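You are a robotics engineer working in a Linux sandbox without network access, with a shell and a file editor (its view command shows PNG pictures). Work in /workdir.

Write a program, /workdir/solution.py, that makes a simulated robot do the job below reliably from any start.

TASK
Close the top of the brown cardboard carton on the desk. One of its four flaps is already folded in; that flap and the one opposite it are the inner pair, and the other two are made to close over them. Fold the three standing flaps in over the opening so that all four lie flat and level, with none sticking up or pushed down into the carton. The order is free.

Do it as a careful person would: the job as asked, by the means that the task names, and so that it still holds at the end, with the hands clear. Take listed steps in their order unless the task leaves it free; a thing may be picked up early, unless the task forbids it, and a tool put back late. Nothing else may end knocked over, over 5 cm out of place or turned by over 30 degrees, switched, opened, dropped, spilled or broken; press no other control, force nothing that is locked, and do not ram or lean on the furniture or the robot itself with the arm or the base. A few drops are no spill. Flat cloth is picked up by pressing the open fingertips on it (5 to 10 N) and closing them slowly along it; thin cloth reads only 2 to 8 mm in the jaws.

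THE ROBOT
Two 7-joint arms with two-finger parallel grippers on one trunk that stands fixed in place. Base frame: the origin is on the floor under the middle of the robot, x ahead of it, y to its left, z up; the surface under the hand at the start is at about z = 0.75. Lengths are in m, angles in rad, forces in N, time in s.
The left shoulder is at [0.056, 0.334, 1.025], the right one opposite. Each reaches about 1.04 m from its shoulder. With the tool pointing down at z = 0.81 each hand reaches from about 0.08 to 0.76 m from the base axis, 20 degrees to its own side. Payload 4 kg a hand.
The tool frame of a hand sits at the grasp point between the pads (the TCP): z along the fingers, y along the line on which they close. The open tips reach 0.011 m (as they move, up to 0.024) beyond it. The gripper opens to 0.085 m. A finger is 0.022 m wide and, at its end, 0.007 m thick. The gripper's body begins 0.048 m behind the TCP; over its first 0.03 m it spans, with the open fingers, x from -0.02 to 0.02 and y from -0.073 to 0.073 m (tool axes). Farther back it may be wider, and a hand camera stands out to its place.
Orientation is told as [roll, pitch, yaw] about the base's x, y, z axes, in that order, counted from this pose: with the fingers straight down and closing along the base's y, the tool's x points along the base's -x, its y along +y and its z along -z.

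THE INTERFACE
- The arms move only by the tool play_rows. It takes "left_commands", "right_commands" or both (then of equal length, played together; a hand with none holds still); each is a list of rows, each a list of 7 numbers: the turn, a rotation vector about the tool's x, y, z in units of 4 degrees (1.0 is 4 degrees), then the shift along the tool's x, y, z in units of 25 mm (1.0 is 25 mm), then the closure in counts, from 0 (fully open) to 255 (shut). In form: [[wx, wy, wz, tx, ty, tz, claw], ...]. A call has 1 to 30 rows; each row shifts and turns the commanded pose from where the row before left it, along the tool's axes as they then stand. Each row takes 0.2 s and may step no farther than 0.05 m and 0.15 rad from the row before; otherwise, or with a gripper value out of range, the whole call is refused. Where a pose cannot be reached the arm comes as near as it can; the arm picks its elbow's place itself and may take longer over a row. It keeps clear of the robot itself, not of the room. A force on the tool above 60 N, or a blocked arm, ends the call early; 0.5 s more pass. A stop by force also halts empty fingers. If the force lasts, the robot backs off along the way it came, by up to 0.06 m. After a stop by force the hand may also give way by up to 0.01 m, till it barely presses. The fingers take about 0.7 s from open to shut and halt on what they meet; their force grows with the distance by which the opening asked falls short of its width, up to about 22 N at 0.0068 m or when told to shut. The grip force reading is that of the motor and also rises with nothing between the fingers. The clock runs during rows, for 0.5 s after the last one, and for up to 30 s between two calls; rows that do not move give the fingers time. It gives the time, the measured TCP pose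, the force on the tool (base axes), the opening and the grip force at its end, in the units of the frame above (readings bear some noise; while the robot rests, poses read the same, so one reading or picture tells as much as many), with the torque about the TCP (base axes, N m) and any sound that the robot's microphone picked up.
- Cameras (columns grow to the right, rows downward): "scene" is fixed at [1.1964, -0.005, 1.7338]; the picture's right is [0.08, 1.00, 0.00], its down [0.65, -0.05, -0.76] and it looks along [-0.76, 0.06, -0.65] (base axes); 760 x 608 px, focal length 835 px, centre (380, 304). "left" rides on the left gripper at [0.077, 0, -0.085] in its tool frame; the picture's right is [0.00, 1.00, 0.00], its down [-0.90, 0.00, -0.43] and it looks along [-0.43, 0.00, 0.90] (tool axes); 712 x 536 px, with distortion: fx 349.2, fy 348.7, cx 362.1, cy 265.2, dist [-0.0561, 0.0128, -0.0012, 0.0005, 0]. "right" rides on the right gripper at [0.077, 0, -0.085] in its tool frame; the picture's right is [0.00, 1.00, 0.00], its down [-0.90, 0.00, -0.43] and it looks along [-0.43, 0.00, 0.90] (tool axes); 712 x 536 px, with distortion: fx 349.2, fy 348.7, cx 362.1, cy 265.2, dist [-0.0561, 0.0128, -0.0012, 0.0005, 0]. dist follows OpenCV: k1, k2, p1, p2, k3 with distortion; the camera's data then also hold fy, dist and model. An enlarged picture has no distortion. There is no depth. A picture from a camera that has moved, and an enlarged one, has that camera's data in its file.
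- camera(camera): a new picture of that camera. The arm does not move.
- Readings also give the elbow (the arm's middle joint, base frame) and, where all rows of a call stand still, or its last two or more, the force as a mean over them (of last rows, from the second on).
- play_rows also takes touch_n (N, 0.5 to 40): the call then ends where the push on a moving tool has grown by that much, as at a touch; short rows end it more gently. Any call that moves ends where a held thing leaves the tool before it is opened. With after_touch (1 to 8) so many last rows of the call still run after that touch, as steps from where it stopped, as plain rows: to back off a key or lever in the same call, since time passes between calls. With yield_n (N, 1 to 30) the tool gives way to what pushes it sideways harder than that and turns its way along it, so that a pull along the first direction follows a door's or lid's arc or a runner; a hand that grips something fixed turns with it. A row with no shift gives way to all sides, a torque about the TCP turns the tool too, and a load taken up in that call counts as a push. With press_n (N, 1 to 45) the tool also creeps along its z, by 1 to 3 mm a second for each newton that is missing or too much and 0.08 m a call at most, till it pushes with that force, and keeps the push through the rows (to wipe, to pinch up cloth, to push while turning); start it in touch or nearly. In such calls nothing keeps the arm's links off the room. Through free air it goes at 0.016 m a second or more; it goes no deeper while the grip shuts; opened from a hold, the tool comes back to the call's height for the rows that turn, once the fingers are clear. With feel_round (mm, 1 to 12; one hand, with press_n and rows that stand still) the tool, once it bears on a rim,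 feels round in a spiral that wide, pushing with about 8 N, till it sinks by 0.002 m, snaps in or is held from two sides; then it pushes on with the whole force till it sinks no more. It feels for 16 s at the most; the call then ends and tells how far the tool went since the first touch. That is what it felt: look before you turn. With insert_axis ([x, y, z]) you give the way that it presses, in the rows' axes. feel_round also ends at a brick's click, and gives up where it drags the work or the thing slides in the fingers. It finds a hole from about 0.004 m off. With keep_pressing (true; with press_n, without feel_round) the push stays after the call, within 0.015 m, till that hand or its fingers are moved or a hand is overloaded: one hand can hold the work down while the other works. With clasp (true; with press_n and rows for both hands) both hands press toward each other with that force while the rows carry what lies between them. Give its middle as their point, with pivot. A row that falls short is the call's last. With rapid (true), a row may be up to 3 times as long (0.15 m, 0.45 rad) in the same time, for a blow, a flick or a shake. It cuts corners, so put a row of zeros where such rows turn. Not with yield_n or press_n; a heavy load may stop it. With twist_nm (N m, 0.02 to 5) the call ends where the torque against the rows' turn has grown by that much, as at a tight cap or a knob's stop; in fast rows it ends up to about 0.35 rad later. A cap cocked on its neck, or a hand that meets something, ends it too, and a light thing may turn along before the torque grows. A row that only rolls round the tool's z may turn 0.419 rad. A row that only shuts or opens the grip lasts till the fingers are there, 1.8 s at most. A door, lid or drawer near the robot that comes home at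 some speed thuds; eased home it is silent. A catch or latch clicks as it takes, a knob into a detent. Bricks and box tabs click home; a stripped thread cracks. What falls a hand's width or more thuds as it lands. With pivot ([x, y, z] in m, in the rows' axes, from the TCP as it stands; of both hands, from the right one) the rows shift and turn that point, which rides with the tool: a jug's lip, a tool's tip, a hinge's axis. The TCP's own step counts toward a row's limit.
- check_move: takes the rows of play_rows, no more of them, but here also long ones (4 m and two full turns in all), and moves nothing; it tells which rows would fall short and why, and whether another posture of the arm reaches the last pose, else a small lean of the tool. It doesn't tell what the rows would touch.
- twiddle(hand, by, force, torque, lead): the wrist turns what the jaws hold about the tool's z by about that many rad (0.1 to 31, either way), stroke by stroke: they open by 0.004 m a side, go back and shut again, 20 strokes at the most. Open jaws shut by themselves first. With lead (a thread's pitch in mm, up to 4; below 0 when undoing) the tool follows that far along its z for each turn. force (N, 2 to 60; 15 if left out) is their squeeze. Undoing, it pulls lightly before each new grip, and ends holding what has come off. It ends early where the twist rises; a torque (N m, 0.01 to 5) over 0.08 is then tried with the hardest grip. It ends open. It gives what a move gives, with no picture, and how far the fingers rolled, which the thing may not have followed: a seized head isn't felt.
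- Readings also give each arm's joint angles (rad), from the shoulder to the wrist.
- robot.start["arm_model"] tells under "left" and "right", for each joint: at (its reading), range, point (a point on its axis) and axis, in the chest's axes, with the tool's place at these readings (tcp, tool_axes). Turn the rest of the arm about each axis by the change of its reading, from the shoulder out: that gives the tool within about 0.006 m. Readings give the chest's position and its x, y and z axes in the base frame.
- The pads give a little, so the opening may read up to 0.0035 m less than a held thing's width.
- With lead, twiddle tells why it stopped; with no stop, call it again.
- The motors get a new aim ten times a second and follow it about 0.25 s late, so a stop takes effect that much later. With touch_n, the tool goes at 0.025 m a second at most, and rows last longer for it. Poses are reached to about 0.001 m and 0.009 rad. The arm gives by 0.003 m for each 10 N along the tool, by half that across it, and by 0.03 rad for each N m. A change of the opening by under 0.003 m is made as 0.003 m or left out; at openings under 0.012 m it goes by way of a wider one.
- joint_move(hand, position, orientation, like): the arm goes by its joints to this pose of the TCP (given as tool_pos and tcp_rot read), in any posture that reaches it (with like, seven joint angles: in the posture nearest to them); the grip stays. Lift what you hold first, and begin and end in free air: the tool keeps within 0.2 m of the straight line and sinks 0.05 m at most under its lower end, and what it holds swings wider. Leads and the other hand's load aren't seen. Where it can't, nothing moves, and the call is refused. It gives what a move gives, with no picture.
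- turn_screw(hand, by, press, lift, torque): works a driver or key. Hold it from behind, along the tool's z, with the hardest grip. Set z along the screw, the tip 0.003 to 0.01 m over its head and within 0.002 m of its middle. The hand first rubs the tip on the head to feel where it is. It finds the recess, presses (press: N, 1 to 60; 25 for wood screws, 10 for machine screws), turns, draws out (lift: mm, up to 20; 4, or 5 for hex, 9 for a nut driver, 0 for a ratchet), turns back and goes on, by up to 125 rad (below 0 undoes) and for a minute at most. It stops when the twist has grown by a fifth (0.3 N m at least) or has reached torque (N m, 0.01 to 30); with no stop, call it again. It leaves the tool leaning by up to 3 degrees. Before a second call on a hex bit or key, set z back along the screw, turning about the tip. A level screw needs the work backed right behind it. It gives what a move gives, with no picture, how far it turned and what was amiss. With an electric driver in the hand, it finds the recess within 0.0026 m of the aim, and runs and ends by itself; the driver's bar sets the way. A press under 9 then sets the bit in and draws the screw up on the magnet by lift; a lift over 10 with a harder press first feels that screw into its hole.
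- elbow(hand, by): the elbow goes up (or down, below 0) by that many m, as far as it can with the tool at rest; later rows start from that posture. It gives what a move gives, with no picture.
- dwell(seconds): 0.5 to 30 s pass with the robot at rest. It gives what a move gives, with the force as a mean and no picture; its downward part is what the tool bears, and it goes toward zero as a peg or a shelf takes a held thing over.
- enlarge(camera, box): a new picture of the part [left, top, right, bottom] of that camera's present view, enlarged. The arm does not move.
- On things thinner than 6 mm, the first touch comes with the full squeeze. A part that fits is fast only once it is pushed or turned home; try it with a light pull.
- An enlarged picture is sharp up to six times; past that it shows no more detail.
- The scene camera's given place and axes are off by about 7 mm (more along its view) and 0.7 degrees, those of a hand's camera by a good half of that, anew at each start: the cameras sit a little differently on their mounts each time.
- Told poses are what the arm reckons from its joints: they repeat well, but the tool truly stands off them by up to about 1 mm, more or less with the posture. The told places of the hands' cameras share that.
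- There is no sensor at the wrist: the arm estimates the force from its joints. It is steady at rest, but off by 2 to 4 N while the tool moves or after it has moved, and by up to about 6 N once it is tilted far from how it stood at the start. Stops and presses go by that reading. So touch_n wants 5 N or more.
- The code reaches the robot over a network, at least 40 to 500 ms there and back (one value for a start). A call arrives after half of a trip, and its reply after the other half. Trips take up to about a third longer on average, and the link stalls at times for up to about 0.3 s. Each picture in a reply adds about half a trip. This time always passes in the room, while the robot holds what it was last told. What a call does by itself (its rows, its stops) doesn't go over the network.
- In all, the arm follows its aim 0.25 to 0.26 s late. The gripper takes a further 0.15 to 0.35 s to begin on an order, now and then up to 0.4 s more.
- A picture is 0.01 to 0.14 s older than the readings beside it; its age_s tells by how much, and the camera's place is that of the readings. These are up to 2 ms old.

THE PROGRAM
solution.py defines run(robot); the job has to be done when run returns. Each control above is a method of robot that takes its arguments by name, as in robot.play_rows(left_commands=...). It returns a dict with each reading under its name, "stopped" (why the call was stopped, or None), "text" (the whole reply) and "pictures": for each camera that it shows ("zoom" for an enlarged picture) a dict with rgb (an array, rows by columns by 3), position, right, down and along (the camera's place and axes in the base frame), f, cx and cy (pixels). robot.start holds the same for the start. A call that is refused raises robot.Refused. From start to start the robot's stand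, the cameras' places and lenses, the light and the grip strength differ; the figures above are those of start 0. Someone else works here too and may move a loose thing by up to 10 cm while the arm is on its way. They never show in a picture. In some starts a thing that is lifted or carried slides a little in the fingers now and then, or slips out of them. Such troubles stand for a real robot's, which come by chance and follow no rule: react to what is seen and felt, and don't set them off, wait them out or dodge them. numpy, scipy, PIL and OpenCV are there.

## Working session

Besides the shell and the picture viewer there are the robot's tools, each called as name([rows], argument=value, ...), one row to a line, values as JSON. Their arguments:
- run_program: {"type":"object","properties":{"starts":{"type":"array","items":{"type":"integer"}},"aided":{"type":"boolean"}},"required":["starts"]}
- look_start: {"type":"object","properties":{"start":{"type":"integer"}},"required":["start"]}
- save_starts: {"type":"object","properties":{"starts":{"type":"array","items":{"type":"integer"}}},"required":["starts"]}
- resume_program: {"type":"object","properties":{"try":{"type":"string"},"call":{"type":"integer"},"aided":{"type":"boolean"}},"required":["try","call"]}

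Start 0 reads:
clock: 0.0
left_tool_pos: [0.3934, 0.2382, 1.113]
left_tcp_rot: [0.0, 0.0, -0.002]
left_wrist_force: [0.0, 0.0, 0.0]
left_moment: [0.0, 0.0, 0.0]
left_gripper_width: 0.0851
left_grasp_force: 0.1
left_joint angles: [-0.796, 0.377, -1.501, 1.536, 0.377, 1.578, 2.445]
left_elbow: [0.1562, 0.4449, 1.4179]
right_tool_pos: [0.3671, -0.0823, 1.1318]
right_tcp_rot: [-0.002, 0.001, -0.002]
right_wrist_force: [0.0, 0.0, 0.0]
right_moment: [0.0, 0.0, 0.0]
right_gripper_width: 0.0851
right_grasp_force: 0.0
right_joint angles: [0.665, 0.194, -0.014, 1.365, 0.002, 1.585, 2.463]
right_elbow: [0.1268, -0.2839, 1.438]
chest position: [0.0001, 0.0001, 1.0247]
chest axes: [[1.0, 0.0, 0.0], [0.0, 1.0, 0.0], [0.0, 0.0, 1.0]]
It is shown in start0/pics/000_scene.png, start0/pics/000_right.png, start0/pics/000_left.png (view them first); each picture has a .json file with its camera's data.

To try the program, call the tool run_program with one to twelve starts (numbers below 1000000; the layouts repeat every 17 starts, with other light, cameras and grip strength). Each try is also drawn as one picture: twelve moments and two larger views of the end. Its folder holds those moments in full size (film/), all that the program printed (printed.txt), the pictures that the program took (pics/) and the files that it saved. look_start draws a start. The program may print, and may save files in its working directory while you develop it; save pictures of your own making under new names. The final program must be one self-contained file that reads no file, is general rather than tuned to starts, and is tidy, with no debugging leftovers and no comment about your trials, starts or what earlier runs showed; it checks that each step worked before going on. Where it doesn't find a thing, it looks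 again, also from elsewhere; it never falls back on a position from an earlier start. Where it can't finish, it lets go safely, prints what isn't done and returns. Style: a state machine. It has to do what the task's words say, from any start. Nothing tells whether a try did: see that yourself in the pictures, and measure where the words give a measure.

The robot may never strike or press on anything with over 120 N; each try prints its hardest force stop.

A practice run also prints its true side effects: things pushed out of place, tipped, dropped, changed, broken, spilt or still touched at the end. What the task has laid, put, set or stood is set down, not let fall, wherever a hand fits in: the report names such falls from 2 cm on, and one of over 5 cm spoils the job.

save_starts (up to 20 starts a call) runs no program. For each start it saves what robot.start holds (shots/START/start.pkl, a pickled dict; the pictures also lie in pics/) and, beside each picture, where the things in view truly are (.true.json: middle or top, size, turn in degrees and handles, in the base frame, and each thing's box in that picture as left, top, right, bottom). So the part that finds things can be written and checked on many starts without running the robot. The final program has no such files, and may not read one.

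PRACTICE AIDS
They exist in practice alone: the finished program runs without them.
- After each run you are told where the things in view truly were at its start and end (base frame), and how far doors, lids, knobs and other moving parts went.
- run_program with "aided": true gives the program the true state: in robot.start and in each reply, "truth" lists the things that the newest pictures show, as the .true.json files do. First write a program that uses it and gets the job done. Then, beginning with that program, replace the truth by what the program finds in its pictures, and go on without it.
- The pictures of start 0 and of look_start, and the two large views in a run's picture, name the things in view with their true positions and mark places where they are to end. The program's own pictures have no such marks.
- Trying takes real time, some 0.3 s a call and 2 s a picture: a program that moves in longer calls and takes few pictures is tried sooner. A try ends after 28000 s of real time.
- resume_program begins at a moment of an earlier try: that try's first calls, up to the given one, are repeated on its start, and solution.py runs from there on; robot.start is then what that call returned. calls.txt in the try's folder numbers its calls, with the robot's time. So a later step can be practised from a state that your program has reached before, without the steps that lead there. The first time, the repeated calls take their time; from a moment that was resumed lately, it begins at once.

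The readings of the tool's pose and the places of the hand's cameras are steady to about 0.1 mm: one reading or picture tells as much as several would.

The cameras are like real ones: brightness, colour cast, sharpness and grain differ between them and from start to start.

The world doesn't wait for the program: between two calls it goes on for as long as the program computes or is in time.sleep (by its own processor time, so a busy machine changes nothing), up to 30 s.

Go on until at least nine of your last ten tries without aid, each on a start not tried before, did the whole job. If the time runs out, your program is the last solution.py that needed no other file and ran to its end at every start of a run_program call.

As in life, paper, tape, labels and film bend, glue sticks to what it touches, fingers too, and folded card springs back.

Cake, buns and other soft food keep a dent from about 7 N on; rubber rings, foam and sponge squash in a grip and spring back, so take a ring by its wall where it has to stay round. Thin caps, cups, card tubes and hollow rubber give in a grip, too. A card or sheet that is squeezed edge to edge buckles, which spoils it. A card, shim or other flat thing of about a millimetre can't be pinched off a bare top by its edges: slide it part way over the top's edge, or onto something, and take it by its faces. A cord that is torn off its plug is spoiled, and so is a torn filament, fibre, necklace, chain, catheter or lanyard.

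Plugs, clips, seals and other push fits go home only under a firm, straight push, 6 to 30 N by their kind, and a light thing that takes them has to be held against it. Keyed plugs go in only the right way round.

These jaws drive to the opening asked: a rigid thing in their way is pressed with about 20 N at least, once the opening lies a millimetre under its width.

```bash
cd /workdir; ls -laR . | head -50; cat start0/pics/*.json
```

```text
.:
total 16
drwxr-xr-x  4 agent agent 4096 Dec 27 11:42 .
drwxr-xr-x 22 root  root  4096 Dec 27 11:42 ..
drwxr-xr-x  2 agent agent 4096 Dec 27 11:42 pics
drwxr-xr-x  3 agent agent 4096 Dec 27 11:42 start0

./pics:
total 8
drwxr-xr-x 2 agent agent 4096 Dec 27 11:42 .
drwxr-xr-x 4 agent agent 4096 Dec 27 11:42 ..

./start0:
total 12
drwxr-xr-x 3 agent agent 4096 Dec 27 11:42 .
drwxr-xr-x 4 agent agent 4096 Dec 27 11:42 ..
drwxr-xr-x 2 agent agent 4096 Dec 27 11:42 pics

./start0/pics:
total 1452
drwxr-xr-x 2 agent agent   4096 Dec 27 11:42 .
drwxr-xr-x 3 agent agent   4096 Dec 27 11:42 ..
-rw-r--r-- 1 agent agent    275 Jan  1  1970 000_left.json
-rw-r--r-- 1 agent agent 482244 Jan  1  1970 000_left.png
-rw-r--r-- 1 agent agent    276 Jan  1  1970 000_right.json
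-rw-r--r-- 1 agent agent 485572 Jan  1  1970 000_right.png
-rw-r--r-- 1 agent agent    197 Jan  1  1970 000_scene.json
-rw-r--r-- 1 agent agent 491884 Jan  1  1970 000_scene.png
{"position": [0.3165, 0.2379, 1.1981], "right": [-0.0003, 1.0, 0.0015], "down": [0.9028, -0.0004, 0.4301], "along": [0.4301, 0.0015, -0.9028], "f": 349.2, "cx": 362.1, "cy": 265.2, "fy": 348.7, "dist": [-0.0561, 0.0128, -0.0012, 0.0005, 0], "model": "radial", "age_s": 0.026}{"position": [0.2913, -0.0824, 1.2164], "right": [0.0001, 1.0, -0.0003], "down": [0.9039, 0.0001, 0.4278], "along": [0.4278, -0.0003, -0.9039], "f": 349.2, "cx": 362.1, "cy": 265.2, "fy": 348.7, "dist": [-0.0561, 0.0128, -0.0012, 0.0005, 0], "model": "radial", "age_s": 0.014}{"position": [1.1964, -0.005, 1.7338], "right": [0.0762, 0.9971, 0.0], "down": [0.6496, -0.0497, -0.7587], "along": [-0.7564, 0.0578, -0.6515], "f": 835.2, "cx": 380.0, "cy": 304.0, "age_s": 0.086}
```

View /workdir/start0/pics/000_scene.png

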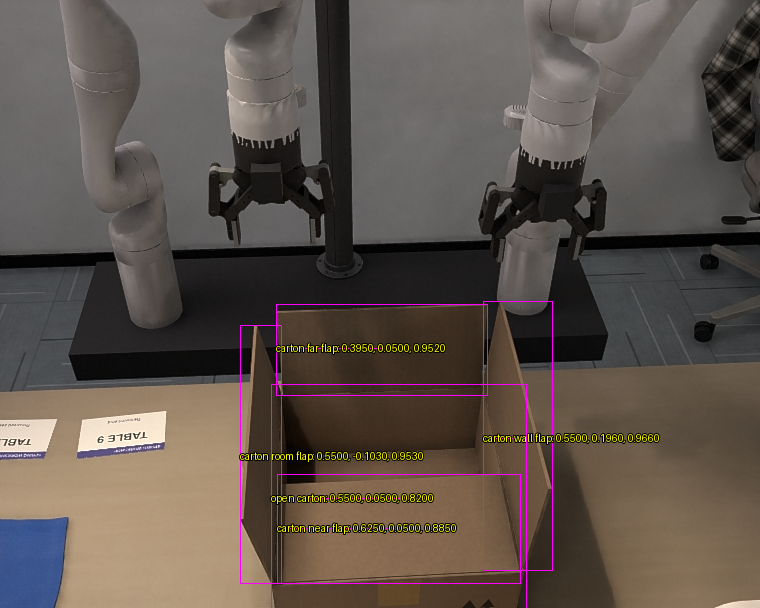

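View /workdir/start0/pics/000_right.png

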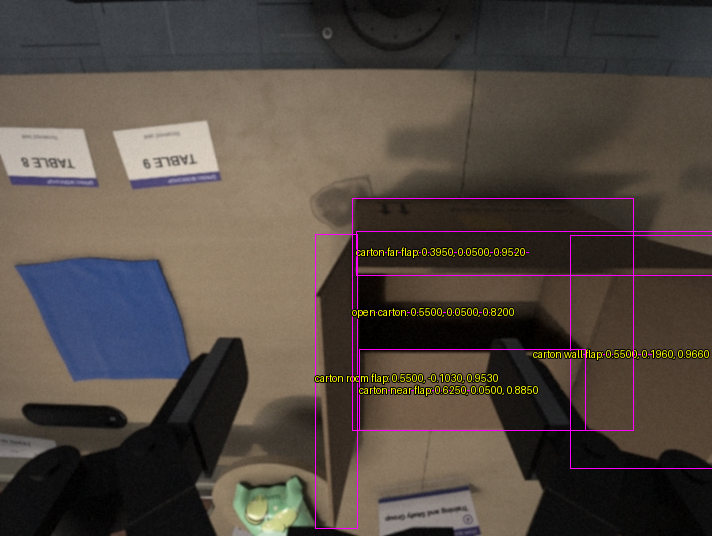

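View /workdir/start0/pics/000_left.png

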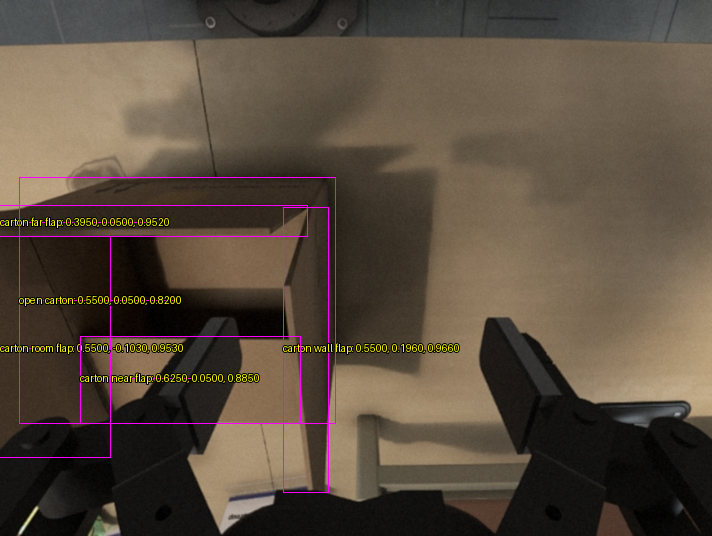

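save_starts(starts=[0,1,2,3,4,5,6,7,8,9,10,11,12,13,14,15,16])

```text
shots/0: start.pkl, pics/000_scene.true.json, pics/000_right.true.json, pics/000_left.true.json
shots/1: start.pkl, pics/000_scene.true.json, pics/000_right.true.json, pics/000_left.true.json
shots/2: start.pkl, pics/000_scene.true.json, pics/000_right.true.json, pics/000_left.true.json
shots/3: start.pkl, pics/000_scene.true.json, pics/000_right.true.json, pics/000_left.true.json
shots/4: start.pkl, pics/000_scene.true.json, pics/000_right.true.json, pics/000_left.true.json
shots/5: start.pkl, pics/000_scene.true.json, pics/000_right.true.json, pics/000_left.true.json
shots/6: start.pkl, pics/000_scene.true.json, pics/000_right.true.json, pics/000_left.true.json
shots/7: start.pkl, pics/000_scene.true.json, pics/000_right.true.json, pics/000_left.true.json
shots/8: start.pkl, pics/000_scene.true.json, pics/000_right.true.json, pics/000_left.true.json
shots/9: start.pkl, pics/000_scene.true.json, pics/000_right.true.json, pics/000_left.true.json
shots/10: start.pkl, pics/000_scene.true.json, pics/000_right.true.json, pics/000_left.true.json
shots/11: start.pkl, pics/000_scene.true.json, pics/000_right.true.json, pics/000_left.true.json
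shots/12: start.pkl, pics/000_scene.true.json, pics/000_right.true.json, pics/000_left.true.json
shots/13: start.pkl, pics/000_scene.true.json, pics/000_right.true.json, pics/000_left.true.json
shots/14: start.pkl, pics/000_scene.true.json, pics/000_right.true.json, pics/000_left.true.json
shots/15: start.pkl, pics/000_scene.true.json, pics/000_right.true.json, pics/000_left.true.json
shots/16: start.pkl, pics/000_scene.true.json, pics/000_right.true.json, pics/000_left.true.json
```

```bash
cd /workdir; ls shots/0 shots/0/pics; cat shots/0/pics/000_scene.true.json; echo; python3 -c "
import pickle
d=pickle.load(open('shots/0/start.pkl','rb'))
for k,v in d.items():
    if k!='pictures': print(k, repr(v)[:3000])
for k,v in d['pictures'].items(): print(k, {a:(b if a!='rgb' else b.shape) for a,b in v.items()})
"; nproc; free -g; python3 -V; pip list 2>/dev/null
```

```text
shots/0:
pics
start.pkl

shots/0/pics:
000_left.json
000_left.png
000_left.true.json
000_right.json
000_right.png
000_right.true.json
000_scene.json
000_scene.png
000_scene.true.json
{"time_s": 0.0, "things": [{"name": "carton far flap", "centre": [0.395, 0.05, 0.952], "moves": "turns", "axis": [0.0, -1.0, 0.0], "pivot": [0.407, 0.05, 0.885], "now": 10.0, "shut_open": [-90.0, 72.0], "box": [276, 304, 487, 395]}, {"name": "carton wall flap", "centre": [0.55, 0.196, 0.966], "moves": "turns", "axis": [-1.0, 0.0, 0.0], "pivot": [0.55, 0.191, 0.89], "now": 3.0, "shut_open": [-90.0, 3.0], "box": [483, 301, 552, 570]}, {"name": "carton room flap", "centre": [0.55, -0.103, 0.953], "moves": "turns", "axis": [1.0, 0.0, 0.0], "pivot": [0.55, -0.092, 0.89], "now": 10.0, "shut_open": [-90.0, 128.0], "box": [240, 325, 281, 583]}, {"name": "carton near flap", "centre": [0.625, 0.05, 0.885], "moves": "turns", "axis": [0.0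, 1.0, 0.0], "pivot": [0.693, 0.05, 0.885], "now": -90.0, "shut_open": [-90.0, 104.0], "box": [277, 474, 520, 583]}, {"name": "open carton", "centre": [0.55, 0.05, 0.82], "size": [0.287, 0.29, 0.14], "yaw": 90.0, "tilt": 0, "foot_top_z": [0.75, 0.89], "box": [271, 384, 526, 608]}]}
stopped None
text 'clock: 0.0\nleft_tool_pos: [0.3934, 0.2382, 1.113]\nleft_tcp_rot: [0.0, 0.0, -0.002]\nleft_wrist_force: [0.0, 0.0, 0.0]\nleft_moment: [0.0, 0.0, 0.0]\nleft_gripper_width: 0.0851\nleft_grasp_force: 0.1\nleft_joint angles: [-0.796, 0.377, -1.501, 1.536, 0.377, 1.578, 2.445]\nleft_elbow: [0.1562, 0.4449, 1.4179]\nright_tool_pos: [0.3671, -0.0823, 1.1318]\nright_tcp_rot: [-0.002, 0.001, -0.002]\nright_wrist_force: [0.0, 0.0, 0.0]\nright_moment: [0.0, 0.0, 0.0]\nright_gripper_width: 0.0851\nright_grasp_force: 0.0\nright_joint angles: [0.665, 0.194, -0.014, 1.365, 0.002, 1.585, 2.463]\nright_elbow: [0.1268, -0.2839, 1.438]\nchest position: [0.0001, 0.0001, 1.0247]\nchest axes: [[1.0, 0.0, 0.0], [0.0, 1.0, 0.0], [0.0, 0.0, 1.0]]'
clock 0.0
left_tool_pos [0.3934, 0.2382, 1.113]
left_tcp_rot [0.0, 0.0, -0.002]
left_wrist_force [0.0, 0.0, 0.0]
left_moment [0.0, 0.0, 0.0]
left_gripper_width 0.0851
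left_grasp_force 0.1
left_joint angles [-0.796, 0.377, -1.501, 1.536, 0.377, 1.578, 2.445]
left_elbow [0.1562, 0.4449, 1.4179]
right_tool_pos [0.3671, -0.0823, 1.1318]
right_tcp_rot [-0.002, 0.001, -0.002]
right_wrist_force [0.0, 0.0, 0.0]
right_moment [0.0, 0.0, 0.0]
right_gripper_width 0.0851
right_grasp_force 0.0
right_joint angles [0.665, 0.194, -0.014, 1.365, 0.002, 1.585, 2.463]
right_elbow [0.1268, -0.2839, 1.438]
chest position [0.0001, 0.0001, 1.0247]
chest axes [[1.0, 0.0, 0.0], [0.0, 1.0, 0.0], [0.0, 0.0, 1.0]]
arm_model {'left': {'at': [-0.79657, 0.37769, -1.50151, 1.53676, 0.37734, 1.57708, 2.44521], 'range': [[-3.05433, 3.05433], [-2.19911, 2.19911], [-3.05433, 3.05433], [0.03491, 2.53073], [-3.05433, 3.05433], [-2.04204, 2.04204], [-3.05433, 3.05433]], 'point': [[0.06, 0.33, -0.1284], [0.0562, 0.3338, 0.0], [0.1059, 0.3937, 0.1955], [0.1563, 0.4446, 0.3934], [0.3122, 0.3063, 0.3971], [0.3933, 0.2381, 0.3977], [0.3933, 0.238, 0.2303]], 'axis': [[0.0, 0.0, -1.0], [-0.715, 0.6992, 0.0], [0.2579, 0.2637, 0.9295], [0.5989, 0.7113, -0.368], [0.7665, -0.6422, 0.0062], [0.6422, 0.7666, 0.0005], [0.0003, 0.0004, -1.0]], 'slides': [False, False, False, False, False, False, False], 'tcp': [0.3933, 0.2381, 0.0882], 'tool_axes': [[-1.0, 0.0009, -0.0003], [0.0009, 1.0, 0.0004], [0.0003, 0.0004, -1.0]]}, 'right': {'at': [0.66427, 0.1946, -0.01414, 1.36467, 0.00262, 1.58511, 2.46231], 'range': [[-3.05433, 3.05433], [-2.19911, 2.19911], [-3.05433, 3.05433], [0.03491, 2.53073], [-3.05433, 3.05433], [-2.04204, 2.04204], [-3.05433, 3.05433]], 'point': [[0.06, -0.33, -0.1284], [0.0633, -0.3342, 0.0], [0.0993, -0.3142, 0.2064], [0.1273, -0.2841, 0.4128], [0.2856, -0.1484, 0.4153], [0.368, -0.0819, 0.4165], [0.3675, -0.082, 0.249]], 'axis': [[0.0, 0.0, 1.0], [-0.6165, 0.7874, 0.0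], [-0.1522, -0.1192, -0.9811], [-0.6273, 0.7788, 0.0027], [-0.7788, -0.6272, -0.0115], [-0.6273, 0.7788, 0.0001], [0.0023, 0.0017, 1.0]], 'slides': [False, False, False, False, False, False, False], 'tcp': [0.3672, -0.0822, 0.107], 'tool_axes': [[-1.0, 0.0012, 0.0023], [0.0012, 1.0, -0.0017], [-0.0023, -0.0017, -1.0]]}}
scene {'position': array([ 1.1964, -0.005 ,  1.7338]), 'right': array([0.0762, 0.9971, 0.    ]), 'down': array([ 0.6496, -0.0497, -0.7587]), 'along': array([-0.7564,  0.0578, -0.6515]), 'f': 835.2, 'cx': 380.0, 'cy': 304.0, 'age_s': 0.086, 'rgb': (608, 760, 3)}
right {'position': array([ 0.2913, -0.0824,  1.2164]), 'right': array([ 1.e-04,  1.e+00, -3.e-04]), 'down': array([9.039e-01, 1.000e-04, 4.278e-01]), 'along': array([ 4.278e-01, -3.000e-04, -9.039e-01]), 'f': 349.2, 'cx': 362.1, 'cy': 265.2, 'fy': 348.7, 'dist': array([-0.0561,  0.0128, -0.0012,  0.0005,  0.    ]), 'model': 'radial', 'age_s': 0.014, 'rgb': (536, 712, 3)}
left {'position': array([0.3165, 0.2379, 1.1981]), 'right': array([-3.0e-04,  1.0e+00,  1.5e-03]), 'down': array([ 9.028e-01, -4.000e-04,  4.301e-01]), 'along': array([ 0.4301,  0.0015, -0.9028]), 'f': 349.2, 'cx': 362.1, 'cy': 265.2, 'fy': 348.7, 'dist': array([-0.0561,  0.0128, -0.0012,  0.0005,  0.    ]), 'model': 'radial', 'age_s': 0.026, 'rgb': (536, 712, 3)}
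2
               total        used        free      shared  buff/cache   available
Mem:               3           0           3           0           0           3
Swap:              0           0           0
Python 3.13.15
```

```bash
cd /workdir; mkdir -p my; python3 -c "
import cv2, numpy as np
for cam in ['scene','left','right']:
    ims=[]
    for i in range(17):
        im=cv2.imread(f'shots/{i}/pics/000_{cam}.png')
        im=cv2.resize(im,(456,365),interpolation=cv2.INTER_AREA)
        cv2.putText(im,str(i),(5,25),0,0.9,(0,255,255),2)
        ims.append(im)
    while len(ims)<20: ims.append(ims[0]*0)
    cv2.imwrite(f'my/all_{cam}.png',np.vstack([np.hstack(ims[r*4:r*4+4]) for r in range(5)]))
"
```

```text
(no output)
```

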